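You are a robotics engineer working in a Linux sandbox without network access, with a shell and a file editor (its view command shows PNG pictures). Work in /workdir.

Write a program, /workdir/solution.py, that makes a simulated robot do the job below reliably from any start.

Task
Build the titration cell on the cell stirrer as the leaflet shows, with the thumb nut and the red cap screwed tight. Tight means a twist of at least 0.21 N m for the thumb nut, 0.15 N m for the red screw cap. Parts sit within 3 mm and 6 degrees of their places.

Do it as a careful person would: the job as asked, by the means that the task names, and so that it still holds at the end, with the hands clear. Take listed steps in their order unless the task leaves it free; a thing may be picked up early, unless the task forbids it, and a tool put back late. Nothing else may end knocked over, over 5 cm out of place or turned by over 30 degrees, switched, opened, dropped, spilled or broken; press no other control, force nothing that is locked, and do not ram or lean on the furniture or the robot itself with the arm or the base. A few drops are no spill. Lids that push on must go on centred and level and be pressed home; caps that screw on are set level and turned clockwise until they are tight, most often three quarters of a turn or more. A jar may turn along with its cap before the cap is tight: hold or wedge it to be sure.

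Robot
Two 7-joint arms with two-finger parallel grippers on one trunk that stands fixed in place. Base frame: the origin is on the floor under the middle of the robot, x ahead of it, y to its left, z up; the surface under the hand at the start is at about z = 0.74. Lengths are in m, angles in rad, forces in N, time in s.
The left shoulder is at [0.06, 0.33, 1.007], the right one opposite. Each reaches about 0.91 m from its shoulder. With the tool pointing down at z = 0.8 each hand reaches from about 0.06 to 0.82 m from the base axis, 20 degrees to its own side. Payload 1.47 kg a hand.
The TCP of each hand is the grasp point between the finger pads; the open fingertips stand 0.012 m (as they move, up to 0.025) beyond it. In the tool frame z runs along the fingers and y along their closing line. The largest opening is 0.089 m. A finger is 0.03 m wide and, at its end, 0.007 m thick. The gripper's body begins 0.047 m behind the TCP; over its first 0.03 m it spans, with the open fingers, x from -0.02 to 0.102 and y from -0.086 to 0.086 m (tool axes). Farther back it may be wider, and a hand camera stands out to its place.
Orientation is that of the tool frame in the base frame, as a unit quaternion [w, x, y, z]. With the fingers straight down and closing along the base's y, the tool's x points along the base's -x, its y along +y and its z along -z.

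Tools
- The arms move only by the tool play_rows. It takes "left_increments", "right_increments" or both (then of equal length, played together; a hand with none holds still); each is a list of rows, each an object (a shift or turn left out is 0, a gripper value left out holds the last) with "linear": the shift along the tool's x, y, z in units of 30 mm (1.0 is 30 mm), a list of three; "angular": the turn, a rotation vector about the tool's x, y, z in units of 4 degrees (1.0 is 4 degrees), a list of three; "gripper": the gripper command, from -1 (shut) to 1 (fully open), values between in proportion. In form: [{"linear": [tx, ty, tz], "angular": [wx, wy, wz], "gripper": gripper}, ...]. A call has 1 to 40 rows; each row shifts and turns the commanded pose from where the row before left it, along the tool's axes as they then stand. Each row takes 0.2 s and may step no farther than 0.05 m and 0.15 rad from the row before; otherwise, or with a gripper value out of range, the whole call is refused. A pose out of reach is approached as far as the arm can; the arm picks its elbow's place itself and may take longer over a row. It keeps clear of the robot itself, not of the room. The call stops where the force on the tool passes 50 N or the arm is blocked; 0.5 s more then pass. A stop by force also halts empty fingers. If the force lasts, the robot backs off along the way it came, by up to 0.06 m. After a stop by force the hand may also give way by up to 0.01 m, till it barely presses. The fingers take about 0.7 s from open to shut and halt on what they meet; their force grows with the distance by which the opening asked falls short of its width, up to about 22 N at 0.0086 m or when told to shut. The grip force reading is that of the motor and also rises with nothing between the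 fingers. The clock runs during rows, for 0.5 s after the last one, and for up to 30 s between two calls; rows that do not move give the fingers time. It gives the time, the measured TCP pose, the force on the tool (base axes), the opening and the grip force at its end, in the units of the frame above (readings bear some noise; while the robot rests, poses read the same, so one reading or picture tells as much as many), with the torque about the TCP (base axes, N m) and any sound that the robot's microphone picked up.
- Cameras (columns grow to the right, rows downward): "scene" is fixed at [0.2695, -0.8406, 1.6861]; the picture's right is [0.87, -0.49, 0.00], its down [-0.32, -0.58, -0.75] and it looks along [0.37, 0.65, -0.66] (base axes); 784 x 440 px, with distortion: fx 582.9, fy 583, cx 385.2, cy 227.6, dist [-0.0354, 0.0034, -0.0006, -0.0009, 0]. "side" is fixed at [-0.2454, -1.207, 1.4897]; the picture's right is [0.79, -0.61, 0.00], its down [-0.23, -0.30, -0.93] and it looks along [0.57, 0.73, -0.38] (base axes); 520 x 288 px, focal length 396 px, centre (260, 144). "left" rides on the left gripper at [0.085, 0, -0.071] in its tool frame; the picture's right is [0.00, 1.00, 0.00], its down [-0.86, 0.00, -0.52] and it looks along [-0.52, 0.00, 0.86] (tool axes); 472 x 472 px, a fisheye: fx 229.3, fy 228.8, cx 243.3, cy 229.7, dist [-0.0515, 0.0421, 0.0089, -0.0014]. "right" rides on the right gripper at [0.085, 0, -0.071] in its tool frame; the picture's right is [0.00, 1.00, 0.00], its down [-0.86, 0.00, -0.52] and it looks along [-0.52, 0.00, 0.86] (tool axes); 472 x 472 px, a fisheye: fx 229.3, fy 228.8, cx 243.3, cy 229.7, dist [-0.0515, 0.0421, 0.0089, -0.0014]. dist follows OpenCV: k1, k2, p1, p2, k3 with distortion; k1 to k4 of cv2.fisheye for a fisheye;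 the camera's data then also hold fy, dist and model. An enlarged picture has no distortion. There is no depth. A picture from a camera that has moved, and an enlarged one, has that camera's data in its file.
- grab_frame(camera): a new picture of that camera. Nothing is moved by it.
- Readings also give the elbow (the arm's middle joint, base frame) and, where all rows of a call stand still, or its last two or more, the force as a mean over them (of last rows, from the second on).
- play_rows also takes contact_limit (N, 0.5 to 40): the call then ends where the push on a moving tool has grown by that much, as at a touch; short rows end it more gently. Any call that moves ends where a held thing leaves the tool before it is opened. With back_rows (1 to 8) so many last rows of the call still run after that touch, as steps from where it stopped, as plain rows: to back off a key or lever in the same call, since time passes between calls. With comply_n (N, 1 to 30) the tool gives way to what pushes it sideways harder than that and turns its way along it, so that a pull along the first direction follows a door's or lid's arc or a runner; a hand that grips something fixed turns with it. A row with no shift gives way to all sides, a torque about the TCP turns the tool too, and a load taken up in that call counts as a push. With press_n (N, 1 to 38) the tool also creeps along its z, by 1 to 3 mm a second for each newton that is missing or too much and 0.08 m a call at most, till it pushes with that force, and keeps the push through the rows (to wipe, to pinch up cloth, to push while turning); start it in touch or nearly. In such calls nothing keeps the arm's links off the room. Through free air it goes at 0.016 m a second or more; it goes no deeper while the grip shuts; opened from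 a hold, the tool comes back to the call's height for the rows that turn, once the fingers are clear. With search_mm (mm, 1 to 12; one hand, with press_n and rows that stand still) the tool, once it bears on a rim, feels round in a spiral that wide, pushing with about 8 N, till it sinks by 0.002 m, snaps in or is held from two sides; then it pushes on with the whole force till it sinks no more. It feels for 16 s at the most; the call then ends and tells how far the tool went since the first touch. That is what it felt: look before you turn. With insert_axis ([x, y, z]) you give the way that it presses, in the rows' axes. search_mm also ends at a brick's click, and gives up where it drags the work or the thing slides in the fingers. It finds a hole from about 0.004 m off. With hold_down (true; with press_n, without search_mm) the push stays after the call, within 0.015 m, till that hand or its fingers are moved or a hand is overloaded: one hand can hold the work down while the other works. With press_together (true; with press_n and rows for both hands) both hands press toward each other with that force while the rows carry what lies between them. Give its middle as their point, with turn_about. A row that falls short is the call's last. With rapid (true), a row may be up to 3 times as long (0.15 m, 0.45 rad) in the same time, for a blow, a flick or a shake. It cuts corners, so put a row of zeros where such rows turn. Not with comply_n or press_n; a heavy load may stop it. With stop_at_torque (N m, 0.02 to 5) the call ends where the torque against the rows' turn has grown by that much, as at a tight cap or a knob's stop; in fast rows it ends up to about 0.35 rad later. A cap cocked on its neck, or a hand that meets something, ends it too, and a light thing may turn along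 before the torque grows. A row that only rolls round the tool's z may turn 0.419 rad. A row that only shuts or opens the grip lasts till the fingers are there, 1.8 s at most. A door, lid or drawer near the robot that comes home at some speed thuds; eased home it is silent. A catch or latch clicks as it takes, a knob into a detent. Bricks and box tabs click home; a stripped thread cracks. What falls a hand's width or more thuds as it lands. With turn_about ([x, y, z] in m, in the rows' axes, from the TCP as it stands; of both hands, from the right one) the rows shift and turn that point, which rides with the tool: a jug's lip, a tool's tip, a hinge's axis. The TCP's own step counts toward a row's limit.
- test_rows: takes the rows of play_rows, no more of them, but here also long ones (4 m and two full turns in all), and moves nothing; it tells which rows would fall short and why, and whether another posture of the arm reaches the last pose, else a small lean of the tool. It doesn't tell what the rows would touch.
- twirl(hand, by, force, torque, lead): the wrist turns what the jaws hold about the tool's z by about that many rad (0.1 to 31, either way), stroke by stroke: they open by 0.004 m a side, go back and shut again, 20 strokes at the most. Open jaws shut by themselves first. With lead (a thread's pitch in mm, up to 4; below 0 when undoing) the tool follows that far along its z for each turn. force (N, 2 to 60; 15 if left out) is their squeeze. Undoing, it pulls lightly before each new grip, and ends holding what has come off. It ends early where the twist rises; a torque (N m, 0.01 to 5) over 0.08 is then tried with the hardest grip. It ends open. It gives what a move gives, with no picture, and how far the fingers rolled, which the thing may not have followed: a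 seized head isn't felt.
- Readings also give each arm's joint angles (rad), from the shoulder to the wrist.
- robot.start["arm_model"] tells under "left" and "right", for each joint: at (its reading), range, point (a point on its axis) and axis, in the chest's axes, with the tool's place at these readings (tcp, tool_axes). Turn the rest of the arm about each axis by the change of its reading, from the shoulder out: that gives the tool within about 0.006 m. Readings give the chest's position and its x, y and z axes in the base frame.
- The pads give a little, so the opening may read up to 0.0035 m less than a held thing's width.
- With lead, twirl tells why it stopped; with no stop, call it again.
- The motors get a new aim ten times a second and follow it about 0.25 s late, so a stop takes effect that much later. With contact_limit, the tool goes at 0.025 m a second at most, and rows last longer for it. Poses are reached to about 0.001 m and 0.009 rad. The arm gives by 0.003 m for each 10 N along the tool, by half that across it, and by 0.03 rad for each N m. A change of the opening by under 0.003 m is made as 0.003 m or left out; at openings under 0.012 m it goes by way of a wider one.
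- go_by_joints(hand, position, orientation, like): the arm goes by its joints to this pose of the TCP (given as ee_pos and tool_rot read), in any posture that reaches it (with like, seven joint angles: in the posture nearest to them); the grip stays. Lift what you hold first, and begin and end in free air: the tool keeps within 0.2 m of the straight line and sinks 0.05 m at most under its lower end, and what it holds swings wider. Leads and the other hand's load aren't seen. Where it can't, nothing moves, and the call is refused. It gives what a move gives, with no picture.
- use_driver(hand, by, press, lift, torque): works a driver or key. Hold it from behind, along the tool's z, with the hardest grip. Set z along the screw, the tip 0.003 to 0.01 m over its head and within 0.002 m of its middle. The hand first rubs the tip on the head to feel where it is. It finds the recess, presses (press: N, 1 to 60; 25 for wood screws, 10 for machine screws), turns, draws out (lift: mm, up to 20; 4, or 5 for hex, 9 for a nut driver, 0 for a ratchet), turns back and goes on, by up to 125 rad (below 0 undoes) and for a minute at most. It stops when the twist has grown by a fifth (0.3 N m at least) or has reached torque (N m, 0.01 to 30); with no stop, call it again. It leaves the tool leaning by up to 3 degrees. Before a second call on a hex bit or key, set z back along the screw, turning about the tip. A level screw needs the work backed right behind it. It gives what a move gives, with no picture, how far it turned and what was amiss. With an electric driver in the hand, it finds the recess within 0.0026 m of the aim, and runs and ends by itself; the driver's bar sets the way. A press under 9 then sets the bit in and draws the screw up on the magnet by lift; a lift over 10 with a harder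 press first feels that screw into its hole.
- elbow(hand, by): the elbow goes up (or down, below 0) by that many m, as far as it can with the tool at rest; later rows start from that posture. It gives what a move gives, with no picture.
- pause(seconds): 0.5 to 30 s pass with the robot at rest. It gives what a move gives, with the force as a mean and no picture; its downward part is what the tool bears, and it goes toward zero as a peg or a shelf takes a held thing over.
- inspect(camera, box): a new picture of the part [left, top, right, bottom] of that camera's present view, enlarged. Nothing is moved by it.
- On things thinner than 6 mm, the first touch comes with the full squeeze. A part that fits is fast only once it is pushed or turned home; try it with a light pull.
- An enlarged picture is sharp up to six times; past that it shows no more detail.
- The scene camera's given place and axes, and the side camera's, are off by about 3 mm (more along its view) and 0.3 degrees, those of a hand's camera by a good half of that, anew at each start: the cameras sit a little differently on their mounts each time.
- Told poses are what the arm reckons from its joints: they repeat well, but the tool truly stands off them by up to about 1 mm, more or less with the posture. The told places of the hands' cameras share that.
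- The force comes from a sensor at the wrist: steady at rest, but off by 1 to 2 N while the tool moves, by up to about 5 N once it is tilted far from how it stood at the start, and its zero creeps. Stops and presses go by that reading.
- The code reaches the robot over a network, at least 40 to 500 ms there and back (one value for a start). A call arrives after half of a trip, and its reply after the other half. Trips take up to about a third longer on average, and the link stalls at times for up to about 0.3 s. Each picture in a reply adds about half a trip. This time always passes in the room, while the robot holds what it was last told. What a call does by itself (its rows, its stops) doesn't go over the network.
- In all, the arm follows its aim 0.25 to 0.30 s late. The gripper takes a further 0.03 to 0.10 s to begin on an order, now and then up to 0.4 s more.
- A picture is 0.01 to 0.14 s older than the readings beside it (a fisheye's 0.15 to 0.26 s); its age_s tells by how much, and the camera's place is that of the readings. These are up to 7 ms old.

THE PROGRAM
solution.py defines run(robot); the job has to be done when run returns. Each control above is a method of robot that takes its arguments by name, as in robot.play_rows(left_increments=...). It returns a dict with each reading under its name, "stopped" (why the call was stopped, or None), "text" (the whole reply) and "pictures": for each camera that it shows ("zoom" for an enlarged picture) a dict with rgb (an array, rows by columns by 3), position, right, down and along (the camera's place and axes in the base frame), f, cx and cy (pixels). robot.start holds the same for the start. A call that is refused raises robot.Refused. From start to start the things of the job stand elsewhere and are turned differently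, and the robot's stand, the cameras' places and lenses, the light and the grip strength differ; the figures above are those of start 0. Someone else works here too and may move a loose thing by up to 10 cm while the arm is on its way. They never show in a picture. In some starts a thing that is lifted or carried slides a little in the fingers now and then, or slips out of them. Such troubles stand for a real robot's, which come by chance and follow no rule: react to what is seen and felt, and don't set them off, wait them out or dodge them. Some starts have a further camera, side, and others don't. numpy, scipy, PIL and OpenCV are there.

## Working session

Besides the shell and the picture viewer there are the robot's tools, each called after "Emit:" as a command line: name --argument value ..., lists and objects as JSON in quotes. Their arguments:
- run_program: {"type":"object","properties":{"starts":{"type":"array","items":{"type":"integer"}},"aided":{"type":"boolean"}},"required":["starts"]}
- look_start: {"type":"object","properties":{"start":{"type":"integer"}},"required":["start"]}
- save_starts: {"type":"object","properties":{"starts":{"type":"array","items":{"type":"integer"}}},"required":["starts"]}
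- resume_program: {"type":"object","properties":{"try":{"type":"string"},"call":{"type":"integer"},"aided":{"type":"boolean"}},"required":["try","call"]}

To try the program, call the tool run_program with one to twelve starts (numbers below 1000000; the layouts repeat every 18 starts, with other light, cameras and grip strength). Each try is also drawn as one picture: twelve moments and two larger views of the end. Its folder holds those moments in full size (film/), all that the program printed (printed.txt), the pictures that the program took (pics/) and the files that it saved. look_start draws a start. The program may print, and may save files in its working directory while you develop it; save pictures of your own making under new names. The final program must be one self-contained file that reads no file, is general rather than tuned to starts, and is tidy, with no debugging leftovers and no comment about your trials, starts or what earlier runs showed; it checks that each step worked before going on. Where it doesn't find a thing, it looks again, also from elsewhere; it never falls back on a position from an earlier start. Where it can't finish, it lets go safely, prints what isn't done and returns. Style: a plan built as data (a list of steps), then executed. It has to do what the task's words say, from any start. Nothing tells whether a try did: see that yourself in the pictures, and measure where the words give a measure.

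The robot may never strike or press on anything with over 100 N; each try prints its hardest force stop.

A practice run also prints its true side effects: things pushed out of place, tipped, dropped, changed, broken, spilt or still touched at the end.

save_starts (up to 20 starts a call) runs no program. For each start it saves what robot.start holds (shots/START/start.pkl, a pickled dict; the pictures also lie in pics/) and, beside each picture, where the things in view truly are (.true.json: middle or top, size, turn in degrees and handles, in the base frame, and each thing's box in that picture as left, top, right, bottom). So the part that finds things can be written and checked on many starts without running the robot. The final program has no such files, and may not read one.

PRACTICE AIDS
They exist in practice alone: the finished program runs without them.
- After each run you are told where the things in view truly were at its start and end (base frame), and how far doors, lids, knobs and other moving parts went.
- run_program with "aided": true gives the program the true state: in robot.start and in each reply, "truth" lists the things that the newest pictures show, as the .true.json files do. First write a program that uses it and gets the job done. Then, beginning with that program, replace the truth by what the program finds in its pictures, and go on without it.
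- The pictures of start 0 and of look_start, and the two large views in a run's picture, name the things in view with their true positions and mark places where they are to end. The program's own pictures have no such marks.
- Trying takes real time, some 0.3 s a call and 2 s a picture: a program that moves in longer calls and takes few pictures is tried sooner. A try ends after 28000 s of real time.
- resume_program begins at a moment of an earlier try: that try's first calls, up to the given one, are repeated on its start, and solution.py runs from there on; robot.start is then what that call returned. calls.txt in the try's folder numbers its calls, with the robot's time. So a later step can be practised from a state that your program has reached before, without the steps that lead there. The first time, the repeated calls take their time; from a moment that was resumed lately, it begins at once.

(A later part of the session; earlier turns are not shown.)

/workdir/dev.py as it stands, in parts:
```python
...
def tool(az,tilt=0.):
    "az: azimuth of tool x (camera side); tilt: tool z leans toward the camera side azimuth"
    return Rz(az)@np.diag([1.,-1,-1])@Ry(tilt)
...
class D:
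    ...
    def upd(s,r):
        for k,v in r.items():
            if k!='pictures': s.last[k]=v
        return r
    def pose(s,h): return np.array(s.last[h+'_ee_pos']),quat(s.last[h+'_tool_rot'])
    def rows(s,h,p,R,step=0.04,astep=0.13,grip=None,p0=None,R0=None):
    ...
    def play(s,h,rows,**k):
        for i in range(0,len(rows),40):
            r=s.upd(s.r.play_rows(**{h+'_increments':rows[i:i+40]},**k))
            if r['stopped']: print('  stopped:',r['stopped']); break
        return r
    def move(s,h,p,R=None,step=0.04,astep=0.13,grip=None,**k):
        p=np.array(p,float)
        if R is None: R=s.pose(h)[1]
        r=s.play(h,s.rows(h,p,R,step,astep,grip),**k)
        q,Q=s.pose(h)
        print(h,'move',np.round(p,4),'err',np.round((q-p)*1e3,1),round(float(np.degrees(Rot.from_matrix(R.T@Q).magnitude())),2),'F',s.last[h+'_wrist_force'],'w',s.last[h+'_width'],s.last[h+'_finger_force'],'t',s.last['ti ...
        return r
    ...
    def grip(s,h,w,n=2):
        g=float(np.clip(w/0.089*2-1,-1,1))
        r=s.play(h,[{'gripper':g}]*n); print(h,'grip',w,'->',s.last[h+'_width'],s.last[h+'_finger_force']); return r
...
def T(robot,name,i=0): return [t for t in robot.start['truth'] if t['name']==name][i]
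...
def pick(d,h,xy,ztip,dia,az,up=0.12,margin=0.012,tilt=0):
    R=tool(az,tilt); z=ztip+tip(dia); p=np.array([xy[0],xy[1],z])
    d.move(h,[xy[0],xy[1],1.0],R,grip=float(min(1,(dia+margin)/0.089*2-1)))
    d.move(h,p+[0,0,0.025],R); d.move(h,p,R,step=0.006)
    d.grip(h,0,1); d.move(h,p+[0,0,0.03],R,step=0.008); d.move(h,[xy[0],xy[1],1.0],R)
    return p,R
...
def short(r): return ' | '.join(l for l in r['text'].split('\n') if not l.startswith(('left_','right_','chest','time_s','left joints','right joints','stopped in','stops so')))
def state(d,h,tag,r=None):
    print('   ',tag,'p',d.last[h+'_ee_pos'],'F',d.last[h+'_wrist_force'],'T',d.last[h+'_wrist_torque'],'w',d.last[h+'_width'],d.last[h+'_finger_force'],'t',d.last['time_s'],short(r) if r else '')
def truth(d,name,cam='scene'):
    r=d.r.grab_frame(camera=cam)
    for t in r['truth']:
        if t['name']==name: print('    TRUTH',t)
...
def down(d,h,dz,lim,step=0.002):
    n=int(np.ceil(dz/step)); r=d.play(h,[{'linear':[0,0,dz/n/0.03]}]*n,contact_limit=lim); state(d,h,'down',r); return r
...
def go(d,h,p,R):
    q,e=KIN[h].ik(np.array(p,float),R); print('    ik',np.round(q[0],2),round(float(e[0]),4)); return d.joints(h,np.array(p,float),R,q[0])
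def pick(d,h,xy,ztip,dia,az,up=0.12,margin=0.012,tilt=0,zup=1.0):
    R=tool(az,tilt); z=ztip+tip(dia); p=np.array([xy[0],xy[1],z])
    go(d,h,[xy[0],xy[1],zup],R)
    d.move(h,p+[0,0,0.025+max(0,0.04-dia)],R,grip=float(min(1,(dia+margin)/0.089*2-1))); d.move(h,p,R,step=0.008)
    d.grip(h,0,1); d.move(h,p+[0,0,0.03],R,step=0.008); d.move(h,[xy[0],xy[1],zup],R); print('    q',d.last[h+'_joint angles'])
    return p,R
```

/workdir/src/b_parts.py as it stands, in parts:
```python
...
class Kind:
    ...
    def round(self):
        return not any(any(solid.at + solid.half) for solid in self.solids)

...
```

Emit:
resume_program --try "017_start2" --call 66 --aided true

```text
start 2: the program ran to its end; ended at 103 s after 9 calls; force stops 0; side effects: none; picture: runs/019_start2/film.png
truly, at the start (base frame, m): cell stirrer middle [0.597, 0.02, 0.831], turned -106.0 degrees; glass cell body middle [0.441, 0.115, 0.79], turned 175.0 degrees; stirring disc middle [0.523, -0.131, 0.745], turned -29.0 degrees; cell lid middle [0.661, 0.195, 0.76], turned -76.0 degrees; rubber septum middle [0.638, -0.289, 0.774], turned -77.0 degrees; wide joint sleeve middle [0.61, -0.172, 0.772], turned -77.0 degrees; narrow joint sleeve middle [0.619, -0.211, 0.772], turned -77.0 degrees; narrow joint sleeve middle [0.629, -0.25, 0.772], turned -77.0 degrees; generator electrode middle [0.678, -0.12, 0.785], turned 57.0 degrees; orange drying tube middle [0.67, -0.199, 0.793], turned -77.0 degrees; black indicator electrode middle [0.679, -0.238, 0.796], turned -77.0 degrees; gas inlet tube middle [0.688, -0.277, 0.794], turned -77.0 degrees; thumb nut middle [0.547, -0.188, 0.748], turned -61.0 degrees; red screw cap middle [0.382, -0.087, 0.751], turned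 -180.0 degrees; electrode holder middle [0.649, -0.225, 0.757], turned -77.0 degrees; turntable knob middle [0.5, -0.495, 0.748], turned 90.0 degrees
truly, at the end (base frame, m): cell stirrer middle [0.597, 0.02, 0.831], turned -106.0 degrees; glass cell body middle [0.581, 0.026, 0.832], turned 178.0 degrees; stirring disc middle [0.577, 0.032, 0.791], turned -1.0 degrees; cell lid middle [0.661, 0.195, 0.76], turned -76.0 degrees; rubber septum middle [0.638, -0.289, 0.774], turned -77.0 degrees; wide joint sleeve middle [0.61, -0.172, 0.772], turned -77.0 degrees; narrow joint sleeve middle [0.619, -0.211, 0.772], turned -77.0 degrees; narrow joint sleeve middle [0.629, -0.25, 0.772], turned -77.0 degrees; generator electrode middle [0.678, -0.12, 0.785], turned 57.0 degrees; orange drying tube middle [0.67, -0.199, 0.793], turned -77.0 degrees; black indicator electrode middle [0.679, -0.238, 0.796], turned -77.0 degrees; gas inlet tube middle [0.688, -0.277, 0.794], turned -77.0 degrees; thumb nut middle [0.547, -0.188, 0.748], turned -61.0 degrees; red screw cap middle [0.382, -0.087, 0.751], turned -180.0 degrees; electrode holder middle [0.649, -0.225, 0.757], turned -77.0 degrees; cell leaflet middle [0.864, -0.037, 0.873], turned -94.0 degrees
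0.0185 0.0185 0.0 [-0.2, 0.1, -0.2]
0.0217 0.0213 0.0 [-0.1, 0.0, -0.2]
from [-6.2 -3.6] (0, [0.786, 0.797], -1.0) to [-6.2 -3.6] (0, [0.786, 0.797], -1.0)
```

```bash
cd /workdir; cat > x1.py <<'E'
import builtins
LOG=open('log.txt','w')
def print(*a): builtins.print(*a,file=LOG,flush=True)
def run(robot):
    d=D(robot); h='left'; p0,R=d.pose(h); R=tool(np.arctan2(R[1,0],R[0,0]))
    def tr():
        r=robot.inspect(camera=h,box=[140,160,340,360]); t=[t for t in r['truth'] if t['name']=='stirring disc'][0]; return np.array(t['centre']),t['tilt'],t['foot_top_z'],t['yaw']
    def mv(p,step=0.02): d.play(h,d.rows(h,np.array(p),R,step))
    def gr(w,n=1): d.play(h,[{'gripper':float(w/0.089*2-1)}]*n)
    for H,w,low in TRIALS:
        if d.last[h+'_width']>0.021:
            c,t=tr()[:2]
            if 5<t<175 or np.linalg.norm((c-p0)[:2])>0.022: return print('abort')
            gr(0.034); mv([c[0],c[1],0.79]); d.upd(robot.pause(seconds=0.5)); mv([c[0],c[1],0.74+low*1e-3+0.025],0.004); gr(0)
        mv([p0[0],p0[1],0.74+low*1e-3+0.025+H*1e-3],0.012); d.upd(robot.pause(seconds=0.5))
        a=tr(); gr(w*1e-3); d.upd(robot.pause(seconds=0.5)); b=tr()
        print(H,w,low,'held',np.round(R.T@(a[0]-d.pose(h)[0])*1e3,1),a[1],a[2][0],'tool tilt',np.round(np.degrees(d.pose(h)[1][2,:2]),2),'moved(tool)',np.round((R.T@(b[0]-a[0]))[:2]*1e3,1),b[1],'yaw',b[3]-a[3])
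E
(cat dev.py x1.py; echo "TRIALS=[(H,w,l) for H in (3,10,20,30) for w,l in ((25,5),(34,5),(25,7.5),(34,7.5),(25,2))]") > solution.py
```

```text
(no output)
```

Emit:
resume_program --try "017_start2" --call 57 --aided true

```text
start 2: the program ran to its end; ended at 291 s after 234 calls; force stops 0; side effects: none; picture: runs/020_start2/film.png
truly, at the start (base frame, m): cell stirrer middle [0.597, 0.02, 0.831], turned -106.0 degrees; glass cell body middle [0.441, 0.115, 0.79], turned 175.0 degrees; stirring disc middle [0.523, -0.131, 0.745], turned -29.0 degrees; cell lid middle [0.661, 0.195, 0.76], turned -76.0 degrees; rubber septum middle [0.638, -0.289, 0.774], turned -77.0 degrees; wide joint sleeve middle [0.61, -0.172, 0.772], turned -77.0 degrees; narrow joint sleeve middle [0.619, -0.211, 0.772], turned -77.0 degrees; narrow joint sleeve middle [0.629, -0.25, 0.772], turned -77.0 degrees; generator electrode middle [0.678, -0.12, 0.785], turned 57.0 degrees; orange drying tube middle [0.67, -0.199, 0.793], turned -77.0 degrees; black indicator electrode middle [0.679, -0.238, 0.796], turned -77.0 degrees; gas inlet tube middle [0.688, -0.277, 0.794], turned -77.0 degrees; thumb nut middle [0.547, -0.188, 0.748], turned -61.0 degrees; red screw cap middle [0.382, -0.087, 0.751], turned -180.0 degrees; electrode holder middle [0.649, -0.225, 0.757], turned -77.0 degrees; turntable knob middle [0.5, -0.495, 0.748], turned 90.0 degrees
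truly, at the end (base frame, m): cell stirrer middle [0.597, 0.02, 0.831], turned -106.0 degrees; glass cell body middle [0.581, 0.026, 0.832], turned 178.0 degrees; stirring disc middle [0.523, -0.132, 0.745], turned -30.0 degrees; cell lid middle [0.661, 0.195, 0.76], turned -76.0 degrees; rubber septum middle [0.638, -0.289, 0.774], turned -77.0 degrees; wide joint sleeve middle [0.61, -0.172, 0.772], turned -77.0 degrees; narrow joint sleeve middle [0.619, -0.211, 0.772], turned -77.0 degrees; narrow joint sleeve middle [0.629, -0.25, 0.772], turned -77.0 degrees; generator electrode middle [0.678, -0.12, 0.785], turned 57.0 degrees; orange drying tube middle [0.67, -0.199, 0.793], turned -77.0 degrees; black indicator electrode middle [0.679, -0.238, 0.796], turned -77.0 degrees; gas inlet tube middle [0.688, -0.277, 0.794], turned -77.0 degrees; thumb nut middle [0.547, -0.188, 0.748], turned -61.0 degrees; red screw cap middle [0.382, -0.087, 0.751], turned -180.0 degrees; electrode holder middle [0.649, -0.225, 0.757], turned -77.0 degrees; cell leaflet middle [0.864, -0.037, 0.873], turned -94.0 degrees
```

```bash
cd /workdir; cat $(ls -d runs/* | tail -1)/log.txt
```

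```text
3 25 5 held [-2.  -0.1 25.1] 0 0.743 tool tilt [0.04 0.11] moved(tool) [0. 0.] 0 yaw 4.0
3 34 5 held [ 0.2  0.4 24.3] 0 0.743 tool tilt [0.04 0.11] moved(tool) [0. 0.] 0 yaw 0.0
3 25 7.5 held [-0.4  0.  28. ] 0 0.742 tool tilt [-0.04 -0.11] moved(tool) [0.5 2.2] 0 yaw -1.0
3 34 7.5 held [ 0.9  0.3 27.2] 0 0.743 tool tilt [-0.08 -0.22] moved(tool) [-0.8  0.6] 0 yaw -1.0
3 25 2 held [-0.2  0.1 21.7] 0 0.742 tool tilt [0.29 0.14] moved(tool) [-0.6 -0.8] 0 yaw 0.0
10 25 5 held [-0.4  0.3 24.9] 1 0.75 tool tilt [0.29 0.14] moved(tool) [0.6 0.8] 0 yaw 0.0
10 34 5 held [-0.8 -0.1 24.1] 1 0.75 tool tilt [-0.08 -0.22] moved(tool) [ 0.1 -1.4] 0 yaw 0.0
10 25 7.5 held [ 0.1 -0.1 27.2] 0 0.749 tool tilt [0.15 0.07] moved(tool) [ 2.2 -0.5] 0 yaw 0.0
10 34 7.5 held [-0.4  0.1 28.1] 0 0.749 tool tilt [ 0.03 -0.25] moved(tool) [-0.2  2.8] 0 yaw 0.0
10 25 2 held [-0.   0.3 20.1] 0 0.751 tool tilt [-0.07  0.15] moved(tool) [-0.9  2.1] 0 yaw -1.0
20 25 5 held [-0.3  0.5 24.4] 0 0.76 tool tilt [ 0.07 -0.15] moved(tool) [0.5 2.2] 0 yaw 2.0
20 34 5 held [ 0.1 -0.2 24.2] 0 0.76 tool tilt [0. 0.] moved(tool) [ 1.  -3.5] 0 yaw 0.0
20 25 7.5 held [-0.8  0.7 27.4] 1 0.758 tool tilt [0. 0.] moved(tool) [0.5 2.2] 0 yaw 0.0
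20 34 7.5 held [-0.2  0.3 27.1] 0 0.76 tool tilt [0. 0.] moved(tool) [-2.6 -3.1] 0 yaw -2.0
20 25 2 held [-0.4 -0.  21.1] 0 0.76 tool tilt [0. 0.] moved(tool) [ 5.  -0.3] 0 yaw 4.0
30 25 5 held [-0.6  0.  24.8] 0 0.769 tool tilt [0. 0.] moved(tool) [-0.5 -2.2] 0 yaw -8.0
30 34 5 held [-0.1  0.1 23.9] 1 0.77 tool tilt [0. 0.] moved(tool) [-0.4 -3.6] 0 yaw 14.0
  stopped: stopped in row 1 (left hand): the held thing left the tool; the commanded pose is now the measured one
30 25 7.5 held [-0.7 -6.  31.3] 0 0.74 tool tilt [-0.04 -0.11] moved(tool) [ 0.4 -4.2] 1 yaw 1.0
  stopped: stopped in row 3 (left hand): the held thing left the tool; the commanded pose is now the measured one
30 34 7.5 held [ 1.  -9.2 51. ] 0 0.74 tool tilt [0. 0.] moved(tool) [0. 0.] 0 yaw 0.0
30 25 2 held [-0.8  0.1 21. ] 0 0.77 tool tilt [0. 0.] moved(tool) [0. 0.] 0 yaw -7.0
```

```bash
cd /workdir; cat > x3.py <<'E'
import builtins
LOG=open('log.txt','w')
def print(*a): builtins.print(*a,file=LOG,flush=True)
def run(robot):
    d=D(robot); h='right'
    def tr(name='stirring disc',cam='right'):
        r=robot.inspect(camera=cam,box=[140,140,340,340]); t=[t for t in r['truth'] if t['name']==name]
        return (np.array(t[0]['centre']),t[0]['tilt'],t[0]['foot_top_z'],t[0]['yaw']) if t else None
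    go(d,'left',[0.5,0.2,1.1],tool(0,0.26)); go(d,'left',[0.45,0.28,1.12],tool(0,0.26)); go(d,'left',[0.22,0.33,1.15],tool(0,0.26))
    go(d,h,[0.45,-0.28,1.12],tool(0,0.26)); d.grip(h,0.027,1)
    p,R=pick(d,h,[0.679,-0.238],0.826,0.015,np.radians(13),zup=1.0)
    g=np.array([0.581,0.026]); c=np.array([0.5733,0.031]); az=np.arctan2(*(g-c)[::-1])+np.pi/2; R=tool(az)
    go(d,h,[*c,1.02],R); d.move(h,[*c,0.92],R,step=0.01); print(tr(),tr('black indicator electrode'))
    down(d,h,0.022,2.5,0.002); print(tr(),tr('black indicator electrode'))
    u=R.T@np.r_[(g-c)/np.linalg.norm(g-c),0]
    for k in range(4):
        r=d.play(h,[{'linear':list(map(float,u*0.001/0.03))}]*2+[{}]*2); state(d,h,'drag'); print(tr(),tr('black indicator electrode'))
E
cat dev.py x3.py > solution.py
```

```text
(no output)
```

Emit:
resume_program --try "017_start2" --call 71 --aided true

```text
start 2: the program ran to its end; ended at 137 s after 30 calls; force stops 0; side effects: kc indicator is still touched; picture: runs/021_start2/film.png
truly, at the start (base frame, m): cell stirrer middle [0.597, 0.02, 0.831], turned -106.0 degrees; glass cell body middle [0.441, 0.115, 0.79], turned 175.0 degrees; stirring disc middle [0.523, -0.131, 0.745], turned -29.0 degrees; cell lid middle [0.661, 0.195, 0.76], turned -76.0 degrees; rubber septum middle [0.638, -0.289, 0.774], turned -77.0 degrees; wide joint sleeve middle [0.61, -0.172, 0.772], turned -77.0 degrees; narrow joint sleeve middle [0.619, -0.211, 0.772], turned -77.0 degrees; narrow joint sleeve middle [0.629, -0.25, 0.772], turned -77.0 degrees; generator electrode middle [0.678, -0.12, 0.785], turned 57.0 degrees; orange drying tube middle [0.67, -0.199, 0.793], turned -77.0 degrees; black indicator electrode middle [0.679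, -0.238, 0.796], turned -77.0 degrees; gas inlet tube middle [0.688, -0.277, 0.794], turned -77.0 degrees; thumb nut middle [0.547, -0.188, 0.748], turned -61.0 degrees; red screw cap middle [0.382, -0.087, 0.751], turned -180.0 degrees; electrode holder middle [0.649, -0.225, 0.757], turned -77.0 degrees; turntable knob middle [0.5, -0.495, 0.748], turned 90.0 degrees
truly, at the end (base frame, m): cell stirrer middle [0.597, 0.02, 0.831], turned -106.0 degrees; glass cell body middle [0.581, 0.026, 0.832], turned 178.0 degrees; stirring disc middle [0.573, 0.032, 0.791], turned 4.0 degrees; cell lid middle [0.661, 0.195, 0.76], turned -76.0 degrees; rubber septum middle [0.638, -0.289, 0.774], turned -77.0 degrees; wide joint sleeve middle [0.61, -0.172, 0.772], turned -77.0 degrees; narrow joint sleeve middle [0.619, -0.211, 0.772], turned -77.0 degrees; narrow joint sleeve middle [0.629, -0.25, 0.772], turned -77.0 degrees; generator electrode middle [0.678, -0.12, 0.785], turned 57.0 degrees; orange drying tube middle [0.67, -0.199, 0.793], turned -77.0 degrees; black indicator electrode middle [0.58, 0.029, 0.849], turned -33.0 degrees; gas inlet tube middle [0.688, -0.277, 0.794], turned -77.0 degrees; thumb nut middle [0.547, -0.188, 0.748], turned -61.0 degrees; red screw cap middle [0.382, -0.087, 0.751], turned -180.0 degrees; cell leaflet middle [0.864, -0.037, 0.873], turned -94.0 degrees; electrode holder middle [0.649, -0.224, 0.757], turned -77.0 degrees
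```

```bash
cd /workdir; tail -n 18 $(ls -d runs/* | tail -1)/log.txt | cut -c1-230
```

```text
right move [ 0.679 -0.238  0.881] err [-0.3  0.8  0.3] 0.16 F [0.3, 0.5, 0.0] w 0.0147 27.9 t 119.8
right move [ 0.679 -0.238  1.   ] err [0.1 0.5 0. ] 0.03 F [0.1, 0.5, 0.7] w 0.0147 28.3 t 121.2
    q [0.136, 0.557, 0.019, 1.185, -0.01, 1.401, -0.073]
    ik [ 0.61  0.57  0.    1.1   0.    1.47 -0.38] 0.0
right joints [0.5733 0.031  1.02  ] err [ 0.5 -1.5  0. ] [0.595, 0.567, 0.024, 1.11, -0.014, 1.463, -0.377] None t 123.4
right move [0.5733 0.031  0.92  ] err [-0.3  1.4 -0.3] 0.12 F [-0.1, 0.1, -0.1] w 0.0147 27.4 t 127.0
(array([0.573, 0.032, 0.791]), 0, [0.786, 0.797], 4.0) (array([0.573, 0.032, 0.865]), 0, [0.813, 0.917], -33.0)
  stopped: stopped in row 10 (right hand): the force on the tool changed by as much as was asked; the commanded pose now lies on the row's line, as far along as the tool got
    down p [0.5729, 0.0331, 0.9036] F [-0.2, 0.4, 0.7] T [-0.05, -0.04, -0.01] w 0.0147 27.9 t 130.0 
(array([0.573, 0.032, 0.791]), 0, [0.786, 0.797], 4.0) (array([0.573, 0.033, 0.849]), 0, [0.797, 0.901], -33.0)
    drag p [0.5748, 0.0311, 0.9035] F [0.0, 0.0, 0.5] T [-0.03, 0.0, -0.01] w 0.0147 27.9 t 131.8 
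(array([0.573, 0.032, 0.791]), 0, [0.786, 0.797], 4.0) (array([0.575, 0.032, 0.849]), 0, [0.797, 0.901], -33.0)
    drag p [0.5765, 0.0304, 0.9034] F [0.2, 0.2, 0.1] T [-0.04, 0.02, -0.01] w 0.0147 27.2 t 133.5 
(array([0.573, 0.032, 0.791]), 0, [0.786, 0.797], 4.0) (array([0.576, 0.031, 0.849]), 0, [0.797, 0.901], -33.0)
    drag p [0.5782, 0.0292, 0.9035] F [0.1, 0.2, 0.4] T [-0.04, 0.02, -0.01] w 0.0147 28.2 t 135.2 
(array([0.573, 0.032, 0.791]), 0, [0.786, 0.797], 4.0) (array([0.578, 0.03 , 0.849]), 0, [0.797, 0.901], -33.0)
    drag p [0.5793, 0.0286, 0.9033] F [0.1, 0.1, 0.3] T [-0.03, 0.01, -0.01] w 0.0147 28.0 t 137.0 
(array([0.573, 0.032, 0.791]), 0, [0.786, 0.797], 4.0) (array([0.58 , 0.029, 0.849]), 0, [0.797, 0.901], -33.0)
```

```bash
cd /workdir; cat > x4.py <<'E'
import builtins
LOG=open('log.txt','w')
def print(*a): builtins.print(*a,file=LOG,flush=True)
def run(robot):
    d=D(robot); h='right'
    def tr(name='stirring disc',cam='right'):
        r=robot.inspect(camera=cam,box=[140,140,340,340]); t=[t for t in r['truth'] if t['name']==name]
        return (t[0]['centre'],t[0]['tilt'],t[0]['yaw']) if t else None
    g=np.array([0.581,0.026]); c=np.array([0.5733,0.0315]); R=d.pose(h)[1]
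    u=R.T@np.r_[(g-c)/np.linalg.norm(g-c),0]
    for dz in (0.0007,0.0015,0.003):
        c=np.array(tr()[0][:2]); d.move(h,[*d.pose(h)[0][:2],0.908]); d.move(h,[*(c-0.003*(R@u)[:2]),0.908]); d.move(h,[*(c-0.003*(R@u)[:2]),0.9035-dz],step=0.002)
        for k in range(3):
            r=d.play(h,[{'linear':list(map(float,u*0.001/0.03))}]*2+[{}]*2); state(d,h,'drag'); print(tr(),tr('black indicator electrode'))
E
cat dev.py x4.py > solution.py; tail -3 runs/021_start2/calls.txt
```

```text
99 137.0 s play_rows
100 137.1 s inspect
101 137.3 s inspect
```

Emit:
resume_program --try "021_start2" --call 99 --aided true

```text
start 2: the program ran to its end; ended at 163 s after 39 calls; force stops 0; side effects: kc indicator is still touched; picture: runs/022_start2/film.png
truly, at the start (base frame, m): cell stirrer middle [0.597, 0.02, 0.831], turned -106.0 degrees; glass cell body middle [0.441, 0.115, 0.79], turned 175.0 degrees; stirring disc middle [0.523, -0.131, 0.745], turned -29.0 degrees; cell lid middle [0.661, 0.195, 0.76], turned -76.0 degrees; rubber septum middle [0.638, -0.289, 0.774], turned -77.0 degrees; wide joint sleeve middle [0.61, -0.172, 0.772], turned -77.0 degrees; narrow joint sleeve middle [0.619, -0.211, 0.772], turned -77.0 degrees; narrow joint sleeve middle [0.629, -0.25, 0.772], turned -77.0 degrees; generator electrode middle [0.678, -0.12, 0.785], turned 57.0 degrees; orange drying tube middle [0.67, -0.199, 0.793], turned -77.0 degrees; black indicator electrode middle [0.679, -0.238, 0.796], turned -77.0 degrees; gas inlet tube middle [0.688, -0.277, 0.794], turned -77.0 degrees; thumb nut middle [0.547, -0.188, 0.748], turned -61.0 degrees; red screw cap middle [0.382, -0.087, 0.751], turned -180.0 degrees; electrode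 holder middle [0.649, -0.225, 0.757], turned -77.0 degrees; turntable knob middle [0.5, -0.495, 0.748], turned 90.0 degrees
truly, at the end (base frame, m): cell stirrer middle [0.597, 0.02, 0.831], turned -106.0 degrees; glass cell body middle [0.581, 0.026, 0.832], turned 178.0 degrees; stirring disc middle [0.579, 0.029, 0.791], turned 4.0 degrees; cell lid middle [0.661, 0.195, 0.76], turned -76.0 degrees; rubber septum middle [0.638, -0.289, 0.774], turned -77.0 degrees; wide joint sleeve middle [0.61, -0.172, 0.772], turned -77.0 degrees; narrow joint sleeve middle [0.619, -0.211, 0.772], turned -77.0 degrees; narrow joint sleeve middle [0.629, -0.25, 0.772], turned -77.0 degrees; generator electrode middle [0.678, -0.12, 0.785], turned 57.0 degrees; orange drying tube middle [0.67, -0.199, 0.793], turned -77.0 degrees; black indicator electrode middle [0.577, 0.031, 0.849], turned -32.0 degrees; gas inlet tube middle [0.688, -0.277, 0.794], turned -77.0 degrees; thumb nut middle [0.547, -0.188, 0.748], turned -61.0 degrees; red screw cap middle [0.382, -0.087, 0.751], turned -180.0 degrees; cell leaflet middle [0.864, -0.037, 0.873], turned -94.0 degrees; electrode holder middle [0.649, -0.224, 0.757], turned -77.0 degrees
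```

```bash
cd /workdir; grep -v move $(ls -d runs/* | tail -1)/log.txt | cut -c1-230
```

```text
    drag p [0.5727, 0.0322, 0.9034] F [0.0, 0.4, 2.0] T [0.05, 0.02, -0.01] w 0.0147 27.9 t 141.5 
([0.573, 0.032, 0.791], 0, 4.0) ([0.573, 0.033, 0.849], 0, -33.0)
    drag p [0.5738, 0.0314, 0.9035] F [0.1, 0.3, 0.8] T [-0.05, 0.07, -0.01] w 0.0147 28.2 t 143.3 
([0.573, 0.032, 0.791], 0, 4.0) ([0.574, 0.032, 0.849], 0, -33.0)
    drag p [0.5766, 0.0305, 0.9034] F [0.2, 0.1, 2.0] T [0.05, 0.04, -0.01] w 0.0147 27.8 t 145.1 
([0.573, 0.032, 0.791], 0, 4.0) ([0.577, 0.031, 0.849], 0, -33.0)
    drag p [0.572, 0.0338, 0.9031] F [-0.6, 0.2, 2.9] T [0.03, 0.07, -0.01] w 0.0147 28.1 t 150.1 
([0.573, 0.031, 0.791], 0, 4.0) ([0.572, 0.034, 0.849], 0, -33.0)
    drag p [0.5736, 0.0325, 0.9034] F [-0.8, 0.8, 3.0] T [0.0, 0.02, -0.01] w 0.0147 27.9 t 151.9 
([0.574, 0.031, 0.791], 0, 4.0) ([0.574, 0.033, 0.849], 0, -33.0)
    drag p [0.5756, 0.0308, 0.9034] F [-0.5, 0.7, 2.9] T [0.03, 0.03, -0.01] w 0.0147 28.0 t 153.6 
([0.575, 0.03, 0.791], 0, 4.0) ([0.576, 0.031, 0.849], 0, -33.0)
    drag p [0.5745, 0.0314, 0.9034] F [-1.3, 0.1, 4.7] T [0.04, 0.06, -0.01] w 0.0147 28.1 t 158.7 
([0.577, 0.03, 0.791], 0, 4.0) ([0.575, 0.032, 0.849], 0, -32.0)
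    drag p [0.575, 0.031, 0.9034] F [-0.6, 0.6, 4.4] T [0.09, 0.13, 0.0] w 0.0147 28.2 t 160.6 
([0.577, 0.03, 0.791], 0, 4.0) ([0.575, 0.031, 0.849], 0, -32.0)
    drag p [0.577, 0.0299, 0.9032] F [-0.9, 1.0, 4.1] T [0.0, 0.12, 0.0] w 0.0147 28.2 t 162.3 
([0.579, 0.029, 0.791], 0, 4.0) ([0.577, 0.031, 0.849], 0, -32.0)
```

```bash
cd /workdir
sed -n '/== screw/,$p' runs/017_start2/log.txt | cut -c1-175 | sed 's/ j3.*STOP/ STOP/; s/ j3.*//' | head -75
```

```text
== screw the thumb nut tight call 116
> strokes thumb nut left cost 1.9 lean 10 head 140 p[3.3, -2.8, 29.7] stroke 2.09 cpu 0.7
  117 t160 l play1 {'grip': 38.0} p[643.6, 8.0, 979.3] d[-0.2, -0.2, -0.1] F[0.0, -0.1, 0.0] T[0.0, -0.01, -0.01] w37.5/0
  118 t162 l go_b  p[642.8, 3.9, 978.0] d F[-0.4, -0.1, -0.2] T[0.03, -0.06, -0.01] w37.5/0
  119 t163 l paus  p[642.8, 3.8, 977.9] d[0.1, -0.5, 0.2] F[-0.3, -0.1, -0.2] T[0.01, -0.05, -0.01] w37.5/0
> 120 measure thumb nut score 0.79/0.96 moved [1.7, 0.9] head 34 err [2.0, 0.6, -0.0] tilt 0
  121 t164 l play2 {'contact_limit': 8} p[644.5, 5.5, 965.7] d[0.1, 0.3, 0.5] F[0.0, -0.3, 0.4] T[0.03, 0.0, 0.01] w37.5/0
  122 t166 l play6 {'contact_limit': 6.0} p[644.6, 5.1, 947.6] d[0.2, -0.1, -0.1] F[-0.1, -0.3, -0.2] T[0.04, -0.02, 0.0] w37.5/0
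  123 t167 l play1 {'grip': 0.0} p[644.4, 5.9, 948.1] d[0.0, 0.7, 0.4] F[-1.2, 1.6, 0.6] T[0.06, 0.0, 0.01] w26.7/28
  124 t172 l play20 {'stop_at_torque': 0.1} p[645.8, 8.6, 947.8] d[-1.9, -3.3, 0.5] F[-1.8, -3.0, 0.0] T[-0.11, -0.15, 0.03] w26.7/27
  125 t173 l play1 {'grip': 38.0} p[648.0, 12.4, 948.0] d[0.3, 0.5, 0.7] F[0.2, 0.0, 0.2] T[0.01, 0.02, -0.01] w38.0/0
  126 t176 l play16  p[644.0, 5.8, 948.8] d[-0.4, 0.6, 1.5] F[0.1, -0.1, 0.1] T[0.03, 0.03, 0.0] w38.0/0
  127 t178 l paus  p[644.1, 6.0, 948.4] d[-0.3, 0.8, 1.1] F[0.2, -0.1, 0.0] T[0.02, 0.02, 0.01] w38.0/0
  128 t179 l play1 {'grip': 0.0} p[644.2, 5.8, 948.5] d[-0.2, 0.6, 1.2] F[1.0, -1.0, 0.1] T[0.02, -0.01, 0.01] w27.5/28
  129 t184 l play20 {'stop_at_torque': 0.1} p[646.4, 10.3, 947.9] d[-1.3, -1.6, 1.0] F[2.0, -5.2, 0.1] T[-0.09, 0.06, 0.03] w27.5/28
  130 t185 l play1 {'grip': 38.0} p[646.5, 10.3, 947.8] d[-1.2, -1.6, 0.9] F[-0.1, -0.3, 0.2] T[0.04, -0.01, 0.0] w37.5/0
  131 t189 l play16  p[643.3, 7.9, 947.7] d[-1.1, 2.7, 0.8] F[0.2, -0.1, -0.1] T[0.02, 0.0, -0.02] w37.5/0
  132 t190 l paus  p[643.8, 7.4, 948.0] d[-0.6, 2.2, 1.1] F[0.2, 0.1, 0.1] T[-0.02, 0.04, 0.0] w37.5/0
  133 t191 l play1 {'grip': 0.0} p[644.4, 6.9, 948.2] d[0.0, 1.7, 1.3] F[2.7, -1.6, 0.1] T[-0.03, 0.01, -0.01] w28.0/28
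  134 t196 l play20 {'stop_at_torque': 0.1} p[647.1, 11.9, 947.4] d[-0.6, -0.0, 0.9] F[3.2, -5.1, 0.3] T[-0.06, -0.03, 0.05] w28.0/28
  135 t198 l play1 {'grip': 38.0} p[647.1, 11.9, 947.3] d[-0.6, -0.0, 0.8] F[-0.1, -0.1, 0.2] T[0.02, -0.02, 0.01] w38.0/0
  136 t201 l play16  p[643.2, 8.8, 947.6] d[-1.2, 3.6, 1.1] F[-0.1, -0.3, 0.2] T[0.02, -0.01, 0.0] w38.0/0
  137 t202 l paus  p[642.8, 8.4, 947.8] d[-1.6, 3.2, 1.3] F[-0.1, -0.1, 0.0] T[0.01, -0.01, 0.0] w38.0/0
  138 t204 l play1 {'grip': 0.0} p[643.6, 6.9, 947.9] d[-0.8, 1.7, 1.4] F[3.4, -3.1, 0.1] T[-0.04, -0.07, -0.02] w26.5/28
  139 t209 l play20 {'stop_at_torque': 0.1} p[647.0, 13.8, 947.5] d[-0.7, 1.9, 1.5] F[5.4, -4.9, 0.2] T[-0.19, -0.05, 0.06] w26.5/28
  140 t210 l play1 {'grip': 38.0} p[647.1, 13.7, 947.6] d[-0.6, 1.8, 1.6] F[-0.1, 0.1, 0.2] T[-0.01, -0.02, 0.0] w38.0/0
  141 t215 l play16  p[642.8, 9.4, 947.7] d[-1.6, 4.2, 1.6] F[0.0, 0.0, 0.2] T[0.01, 0.02, 0.01] w38.0/0
  142 t216 l paus  p[642.8, 9.7, 947.6] d[-1.6, 4.5, 1.5] F[-0.1, -0.1, 0.3] T[0.0, 0.0, 0.0] w38.0/0
  143 t217 l play1 {'grip': 0.0} p[644.2, 7.5, 948.0] d[-0.2, 2.3, 1.9] F[6.6, -5.0, 0.1] T[-0.09, -0.19, -0.02] w27.5/28
  144 t222 l play20 {'stop_at_torque': 0.1} p[647.1, 14.7, 947.7] d[-0.6, 2.8, 2.1] F[6.6, -5.5, 0.5] T[-0.15, -0.15, 0.04] w27.5/27
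  145 t224 l play1 {'grip': 38.0} p[647.5, 14.6, 947.4] d[-0.2, 2.7, 1.8] F[0.0, 0.0, 0.4] T[0.01, 0.0, 0.0] w37.5/0
  146 t228 l play16  p[642.3, 10.4, 949.0] d[-2.1, 5.2, 3.4] F[-0.4, -0.2, -0.2] T[0.01, -0.07, -0.02] w37.5/0
  147 t229 l paus  p[642.2, 11.1, 947.6] d[-2.2, 5.9, 2.0] F[-0.3, -0.1, 0.2] T[0.01, -0.03, 0.0] w37.5/0
  148 t230 l play1 {'grip': 0.0} p[643.3, 8.0, 948.3] d[-1.1, 2.8, 2.7] F[4.7, -4.9, 0.1] T[0.02, -0.02, -0.01] w27.5/28
  149 t236 l play20 {'stop_at_torque': 0.1} p[647.6, 17.4, 947.9] d[-0.1, 5.5, 2.7] F[6.7, -4.8, 0.3] T[-0.11, -0.22, 0.07] w27.5/28
  150 t238 l play1 {'grip': 38.0} p[647.7, 17.4, 947.9] d[0.0, 5.5, 2.7] F[-0.2, -0.1, 0.3] T[0.01, -0.03, 0.01] w37.5/0
  151 t241 l play16  p[641.9, 12.4, 948.1] d[-2.5, 7.2, 2.9] F[-0.2, 0.0, 0.1] T[-0.01, -0.02, -0.01] w37.5/0
  152 t242 l paus  p[641.9, 12.3, 948.1] d[-2.5, 7.1, 2.9] F[-0.2, 0.0, 0.1] T[0.0, -0.02, 0.0] w37.5/0
  153 t244 l play1 {'grip': 0.0} p[644.0, 9.1, 948.8] d[-0.4, 3.9, 3.6] F[7.1, -6.3, 0.2] T[-0.12, -0.13, -0.05] w26.7/28
  154 t249 l play20 {'stop_at_torque': 0.1} p[647.8, 17.3, 948.3] d[0.1, 5.4, 3.5] F[7.3, -6.1, 0.3] T[-0.09, -0.22, 0.05] w26.7/28
  155 t250 l play1 {'grip': 38.0} p[648.2, 17.2, 948.0] d[0.5, 5.3, 3.2] F[-0.2, 0.1, 0.3] T[-0.01, -0.03, 0.0] w38.0/0
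  156 t254 l play16  p[641.4, 13.4, 948.0] d[-3.0, 8.2, 3.2] F[-0.1, -0.6, 1.8] T[-0.25, -0.07, -0.06] w38.0/0
  157 t256 l paus  p[641.0, 13.2, 947.8] d[-3.4, 8.0, 3.0] F[-0.1, -0.4, 0.3] T[-0.01, -0.02, -0.01] w38.0/0
  158 t257 l play1 {'grip': 0.0} p[643.1, 9.9, 949.0] d[-1.3, 4.7, 4.2] F[7.3, -6.7, 0.3] T[-0.05, -0.12, -0.04] w27.5/28
  159 t263 l play20 {'stop_at_torque': 0.1} p[648.1, 21.1, 948.3] d[0.4, 9.2, 3.9] F[7.8, -3.3, 0.5] T[-0.15, -0.26, 0.09] w26.7/28
  160 t265 l play1 {'grip': 38.0} p[648.6, 21.1, 947.8] d[0.9, 9.2, 3.4] F[-0.1, 0.2, 0.6] T[-0.03, -0.02, 0.0] w38.0/0
  161 t269 l play16  p[640.9, 14.0, 948.1] d[-3.5, 8.8, 3.7] F[0.1, -1.6, -0.2] T[-0.01, 0.0, -0.03] w38.0/0
  162 t270 l paus  p[641.3, 14.3, 948.1] d[-3.1, 9.1, 3.7] F[0.3, -1.1, 0.1] T[0.0, -0.01, -0.01] w38.0/0
  163 t271 l play1 {'grip': 0.0} p[643.4, 11.2, 949.5] d[-1.0, 6.0, 5.1] F[7.6, -6.6, 0.5] T[-0.07, -0.14, -0.06] w27.5/28
  164 t276 l play20 {'stop_at_torque': 0.1} p[647.6, 22.9, 948.3] d[-0.1, 11.0, 4.3] F[3.6, -2.4, -0.1] T[-0.06, 0.03, 0.03] w26.7/28 STOP stopped in row 20 (left hand
  165 t278 l play1 {'grip': 38.0} p[646.9, 23.1, 949.1] d[-0.7, 0.2, 0.8] F[-0.3, 0.0, 0.3] T[0.01, -0.05, 0.01] w38.0/0
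  166 t281 l play15  p[643.1, 6.0, 944.4] d[-1.3, 0.8, 0.4] F[-0.3, -0.2, 0.6] T[0.02, -0.03, 0.0] w38.0/0
  167 t282 l paus  p[643.1, 5.8, 944.7] d[-1.3, 0.6, 0.7] F[-0.1, -0.4, 0.3] T[0.05, -0.01, 0.01] w38.0/0
  168 t283 l play1 {'grip': 0.0} p[642.5, 9.3, 944.8] d[-1.9, 4.1, 0.8] F[-5.2, 5.8, 2.0] T[0.09, 0.0, 0.07] w27.5/27
  169 t284 l play1  p[642.4, 9.6, 944.8] d[-1.9, 4.2, 0.8] F[-4.0, 5.9, 1.8] T[0.2, 0.08, 0.1] w27.5/28
  170 t285 l paus  p[642.4, 9.7, 944.8] d[-1.9, 4.3, 0.8] F[-4.3, 5.9, 1.8] T[0.16, 0.07, 0.09] w27.5/28
  171 t286 l play1  p[642.2, 10.3, 944.9] d[-2.0, 4.7, 0.9] F[-5.5, 6.4, 1.7] T[0.14, 0.02, 0.11] w27.5/28
  172 t287 l paus  p[642.2, 10.3, 944.9] d[-2.0, 4.7, 0.9] F[-5.7, 6.7, 1.6] T[0.03, -0.01, 0.09] w27.5/28
  173 t288 l play1  p[642.1, 10.6, 944.8] d[-2.0, 4.8, 0.8] F[-5.4, 6.3, 1.8] T[0.0, 0.0, 0.1] w27.5/28
  174 t289 l paus  p[642.2, 10.6, 944.8] d[-1.9, 4.8, 0.8] F[-5.2, 6.3, 2.1] T[0.02, 0.06, 0.1] w27.5/28
  175 t290 l play1  p[642.6, 11.0, 944.7] d[-1.4, 5.0, 0.7] F[-5.6, 7.5, 2.5] T[0.12, -0.01, 0.11] w27.5/28
  176 t291 l paus  p[642.7, 11.0, 944.7] d[-1.3, 5.0, 0.7] F[-5.6, 7.5, 2.5] T[0.11, 0.01, 0.1] w27.5/28
  177 t292 l play1  p[642.5, 11.3, 944.7] d[-1.4, 5.1, 0.7] F[-4.2, 7.4, 1.8] T[0.13, -0.02, 0.11] w27.5/28
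  178 t293 l paus  p[642.5, 11.3, 944.8] d[-1.4, 5.1, 0.8] F[-4.1, 6.8, 1.5] T[-0.03, -0.04, 0.11] w27.5/28
  179 t294 l play1  p[642.4, 11.9, 944.6] d[-1.4, 5.5, 0.6] F[-4.4, 6.9, 1.8] T[0.1, 0.04, 0.1] w27.5/28
  180 t295 l paus  p[642.4, 11.9, 944.6] d[-1.4, 5.5, 0.6] F[-4.4, 6.8, 1.8] T[0.13, 0.03, 0.09] w27.5/28
  181 t296 l play1  p[642.4, 12.2, 944.6] d[-1.4, 5.6, 0.6] F[-4.3, 7.3, 1.7] T[0.18, 0.08, 0.12] w27.5/28
  182 t297 l paus  p[642.4, 12.2, 944.6] d[-1.4, 5.6, 0.6] F[-4.5, 7.4, 1.9] T[0.2, 0.07, 0.11] w27.5/28
  183 t298 l play1  p[642.1, 12.6, 944.7] d[-1.6, 5.8, 0.7] F[-4.3, 7.6, 2.2] T[0.13, 0.01, 0.11] w27.5/28
  184 t299 l paus  p[642.1, 12.5, 944.8] d[-1.6, 5.7, 0.8] F[-4.3, 7.4, 2.1] T[0.04, 0.02, 0.11] w27.5/28
  185 t300 l play1  p[642.1, 13.1, 944.6] d[-1.6, 6.1, 0.6] F[-4.6, 7.5, 1.7] T[0.19, 0.01, 0.12] w27.2/27
  186 t301 l paus  p[642.2, 13.1, 944.6] d[-1.5, 6.1, 0.6] F[-5.4, 8.1, 2.3] T[0.17, 0.05, 0.09] w27.2/28
  187 t302 l play1  p[643.0, 13.5, 944.5] d[-0.7, 6.3, 0.5] F[-3.2, 7.1, 1.4] T[0.13, 0.03, 0.1] w27.2/28
  188 t303 l paus  p[643.0, 13.5, 944.5] d[-0.7, 6.3, 0.5] F[-3.3, 7.1, 1.4] T[0.19, 0.03, 0.1] w27.2/28
  189 t304 l play1  p[642.9, 13.8, 944.5] d[-0.8, 6.4, 0.5] F[-4.4, 7.9, 2.0] T[0.14, -0.01, 0.1] w27.2/28
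```

```bash
cd /workdir; cat > x5.py <<'E'
import builtins
LOG=open('log.txt','w')
def print(*a):
    if a[0] not in('left','    ik'): builtins.print(*a,file=LOG,flush=True)
def run(robot):
    d=D(robot); h='left'; p0,R0=d.pose(h)
    axis=p0-np.array([4.3*np.cos(np.radians(34+180)),4.3*np.sin(np.radians(34+180)),29.7])*1e-3
    off=R0.T@(axis-p0); up=R0.T@[0,0,1.]
    def st(tag,r=None):
        p,R=d.pose(h); print(tag,'axis',np.round((p+R@off)*1e3,1),'ang',round(float(-Rot.from_matrix(R@R0.T).as_rotvec()[2]),2),'tilt',np.round(np.degrees(R@up)[:2],1),'F',d.last[h+'_wrist_force'],'T',d.last[h+'_wrist_torque'],'t',d.last['time_s'],short(r)[:150] if r else '')
    st('start')
    for k,o in enumerate([dict(comply_n=2),dict(comply_n=2,stop_at_torque=0.1),dict(comply_n=1,stop_at_torque=0.1),dict(comply_n=3,stop_at_torque=0.1),{}]):
        try: r=d.play(h,[{'angular':list(map(float,-up*0.13/np.radians(4)))}]*16,turn_about=list(map(float,off+up*0.008)),**o)
        except robot.Refused as e: print('refused',e); continue
        st(str(o),r); d.grip(h,0.038,1); st('open')
        d.play(h,[{'angular':list(map(float,up*0.13/np.radians(4)))}]*16,turn_about=list(map(float,off))); st('back')
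        go(d,h,p0-[0,0,0.0004*(k+1)],R0); st('joints'); d.grip(h,0,1); st('closed')
    truth(d,'thumb nut','left'); truth(d,'cell stirrer','left')
E
cat dev.py x5.py > solution.py
```

```text
(no output)
```

Emit:
resume_program --try "017_start2" --call 123 --aided true

```text
start 2: the program ran to its end; ended at 221 s after 27 calls; force stops 0; side effects: kc nut is still touched; picture: runs/023_start2/film.png
truly, at the start (base frame, m): cell stirrer middle [0.597, 0.02, 0.831], turned -106.0 degrees; glass cell body middle [0.441, 0.115, 0.79], turned 175.0 degrees; stirring disc middle [0.523, -0.131, 0.745], turned -29.0 degrees; cell lid middle [0.661, 0.195, 0.76], turned -76.0 degrees; rubber septum middle [0.638, -0.289, 0.774], turned -77.0 degrees; wide joint sleeve middle [0.61, -0.172, 0.772], turned -77.0 degrees; narrow joint sleeve middle [0.619, -0.211, 0.772], turned -77.0 degrees; narrow joint sleeve middle [0.629, -0.25, 0.772], turned -77.0 degrees; generator electrode middle [0.678, -0.12, 0.785], turned 57.0 degrees; orange drying tube middle [0.67, -0.199, 0.793], turned -77.0 degrees; black indicator electrode middle [0.679, -0.238, 0.796], turned -77.0 degrees; gas inlet tube middle [0.688, -0.277, 0.794], turned -77.0 degrees; thumb nut middle [0.547, -0.188, 0.748], turned -61.0 degrees; red screw cap middle [0.382, -0.087, 0.751], turned -180.0 degrees; electrode holder middle [0.649, -0.225, 0.757], turned -77.0 degrees; turntable knob middle [0.5, -0.495, 0.748], turned 90.0 degrees
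truly, at the end (base frame, m): cell stirrer middle [0.598, 0.02, 0.831], turned -106.0 degrees; glass cell body middle [0.581, 0.026, 0.832], turned 178.0 degrees; stirring disc middle [0.573, 0.032, 0.791], turned 4.0 degrees; cell lid middle [0.597, 0.021, 0.896], turned -106.0 degrees; rubber septum middle [0.638, -0.289, 0.774], turned -77.0 degrees; wide joint sleeve middle [0.61, -0.172, 0.772], turned -77.0 degrees; narrow joint sleeve middle [0.619, -0.211, 0.772], turned -77.0 degrees; narrow joint sleeve middle [0.629, -0.25, 0.772], turned -77.0 degrees; generator electrode middle [0.678, -0.12, 0.785], turned 57.0 degrees; orange drying tube middle [0.67, -0.199, 0.793], turned -77.0 degrees; black indicator electrode middle [0.679, -0.238, 0.796], turned -77.0 degrees; gas inlet tube middle [0.688, -0.277, 0.794], turned -77.0 degrees; thumb nut middle [0.646, 0.007, 0.923], turned 86.0 degrees; red screw cap middle [0.382, -0.087, 0.751], turned -180.0 degrees; cell leaflet middle [0.864, -0.037, 0.873], turned -94.0 degrees; electrode holder middle [0.649, -0.225, 0.757], turned -77.0 degrees
```

```bash
cd /workdir; cat $(ls -d runs/* | tail -1)/log.txt | cut -c1-260
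```

```text
start axis [648.1   8.2 918.5] ang -0.0 tilt [-0. -0.] F [-1.2, 1.6, 0.6] T [0.06, 0.0, 0.01] t 166.9 
{'comply_n': 2} axis [645.8   3.9 917.9] ang 2.08 tilt [0.1 0.2] F [-3.0, -0.6, 0.2] T [0.04, 0.0, 0.02] t 170.8 
open axis [647.1   4.3 918.8] ang 2.08 tilt [-0.3  0.1] F [0.1, -0.2, 0.1] T [0.02, 0.02, 0.0] t 171.8 
back axis [646.7   4.2 918.8] ang -0.0 tilt [-0.   0.1] F [-0.3, -1.1, 0.3] T [0.12, -0.04, 0.0] t 175.6 
joints axis [648.2   7.8 918.7] ang 0.0 tilt [-0.2  0.2] F [0.1, -0.1, 0.2] T [0.0, 0.01, 0.01] t 176.5 
closed axis [647.9   7.9 918.5] ang 0.0 tilt [-0.1  0.2] F [-0.2, 0.1, 0.2] T [0.02, 0.03, 0.02] t 177.9 
{'comply_n': 2, 'stop_at_torque': 0.1} axis [645.8   4.3 917.9] ang 2.08 tilt [-0.2 -0.2] F [-2.5, -1.0, 0.2] T [0.03, -0.03, 0.01] t 181.8 
open axis [646.8   4.7 918.5] ang 2.08 tilt [-0.1 -0.1] F [-0.1, -0.1, 0.1] T [0.02, -0.02, 0.01] t 182.8 
back axis [647.    4.7 918.2] ang -0.0 tilt [0.1 0.2] F [0.3, -0.2, -0.3] T [0.01, 0.03, -0.01] t 186.6 
joints axis [648.3   7.8 917.5] ang 0.0 tilt [-0.1  0.2] F [-0.2, -0.4, 0.1] T [0.05, -0.04, 0.01] t 187.5 
closed axis [648.3   8.1 917.6] ang -0.0 tilt [-0.   0.1] F [-0.8, 0.3, 0.2] T [0.06, 0.01, 0.0] t 188.5 
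{'comply_n': 1, 'stop_at_torque': 0.1} axis [646.1   3.5 917.5] ang 2.08 tilt [-0.  -0.2] F [-1.0, -0.1, 0.3] T [0.01, -0.01, -0.03] t 192.3 
open axis [646.    3.9 918.7] ang 2.08 tilt [-0.1 -0.2] F [0.0, 0.1, 0.1] T [-0.01, 0.01, 0.0] t 193.4 
back axis [646.    4.3 917.8] ang -0.0 tilt [-0.  0.] F [0.0, -0.4, -0.3] T [0.05, 0.0, 0.0] t 197.4 
joints axis [648.1   8.1 917.3] ang 0.0 tilt [-0.1 -0. ] F [0.0, -0.3, 0.2] T [0.06, 0.0, 0.0] t 198.3 
closed axis [648.    8.  917.7] ang -0.0 tilt [-0.1 -0. ] F [0.2, 0.2, 0.2] T [0.09, 0.01, 0.03] t 199.3 
{'comply_n': 3, 'stop_at_torque': 0.1} axis [646.1   4.1 917.1] ang 2.09 tilt [0.1 0.2] F [-5.0, -0.6, 0.1] T [0.03, -0.06, 0.02] t 203.1 
open axis [646.    4.1 917. ] ang 2.09 tilt [0.1 0.2] F [-0.2, -0.2, 0.2] T [0.02, -0.03, 0.0] t 204.6 
back axis [648.2   6.4 917.7] ang -0.0 tilt [0.1 0.3] F [-0.1, -0.2, 0.1] T [0.02, -0.01, 0.0] t 208.4 
joints axis [648.6   8.  917.2] ang 0.0 tilt [0.1 0.2] F [0.0, -0.2, 0.1] T [0.05, 0.0, 0.01] t 209.3 
closed axis [648.2   7.9 917.3] ang 0.0 tilt [0.  0.4] F [0.2, -0.2, -0.1] T [0.04, -0.01, 0.01] t 210.3 
{} axis [645.9   4.1 916.7] ang 2.09 tilt [0.  0.4] F [-1.1, -3.3, 0.0] T [-0.02, -0.05, 0.01] t 214.1 
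open axis [648.2   8.7 917.5] ang 2.08 tilt [-0.  0.] F [-0.1, -0.1, 0.3] T [0.03, -0.01, 0.01] t 215.2 
back axis [648.3   8.4 917.1] ang -0.0 tilt [-0.   0.1] F [-0.2, -0.2, 0.1] T [0.02, -0.04, 0.0] t 219.1 
joints axis [648.4   8.4 917.3] ang -0.0 tilt [-0.   0.1] F [-0.1, -0.2, 0.0] T [0.03, -0.01, 0.01] t 220.0 
closed axis [648.4   8.4 916.8] ang -0.0 tilt [-0.   0.1] F [0.0, -0.2, 0.2] T [0.04, -0.01, 0.01] t 221.0 
    TRUTH {'name': 'thumb nut', 'centre': [0.646, 0.007, 0.923], 'size': [0.028, 0.027, 0.016], 'yaw': 86.0, 'tilt': 0, 'foot_top_z': [0.915, 0.931]}
    TRUTH {'name': 'cell stirrer', 'centre': [0.598, 0.02, 0.831], 'size': [0.11, 0.15, 0.181], 'yaw': -106.0, 'tilt': 0, 'foot_top_z': [0.74, 0.921]}
```

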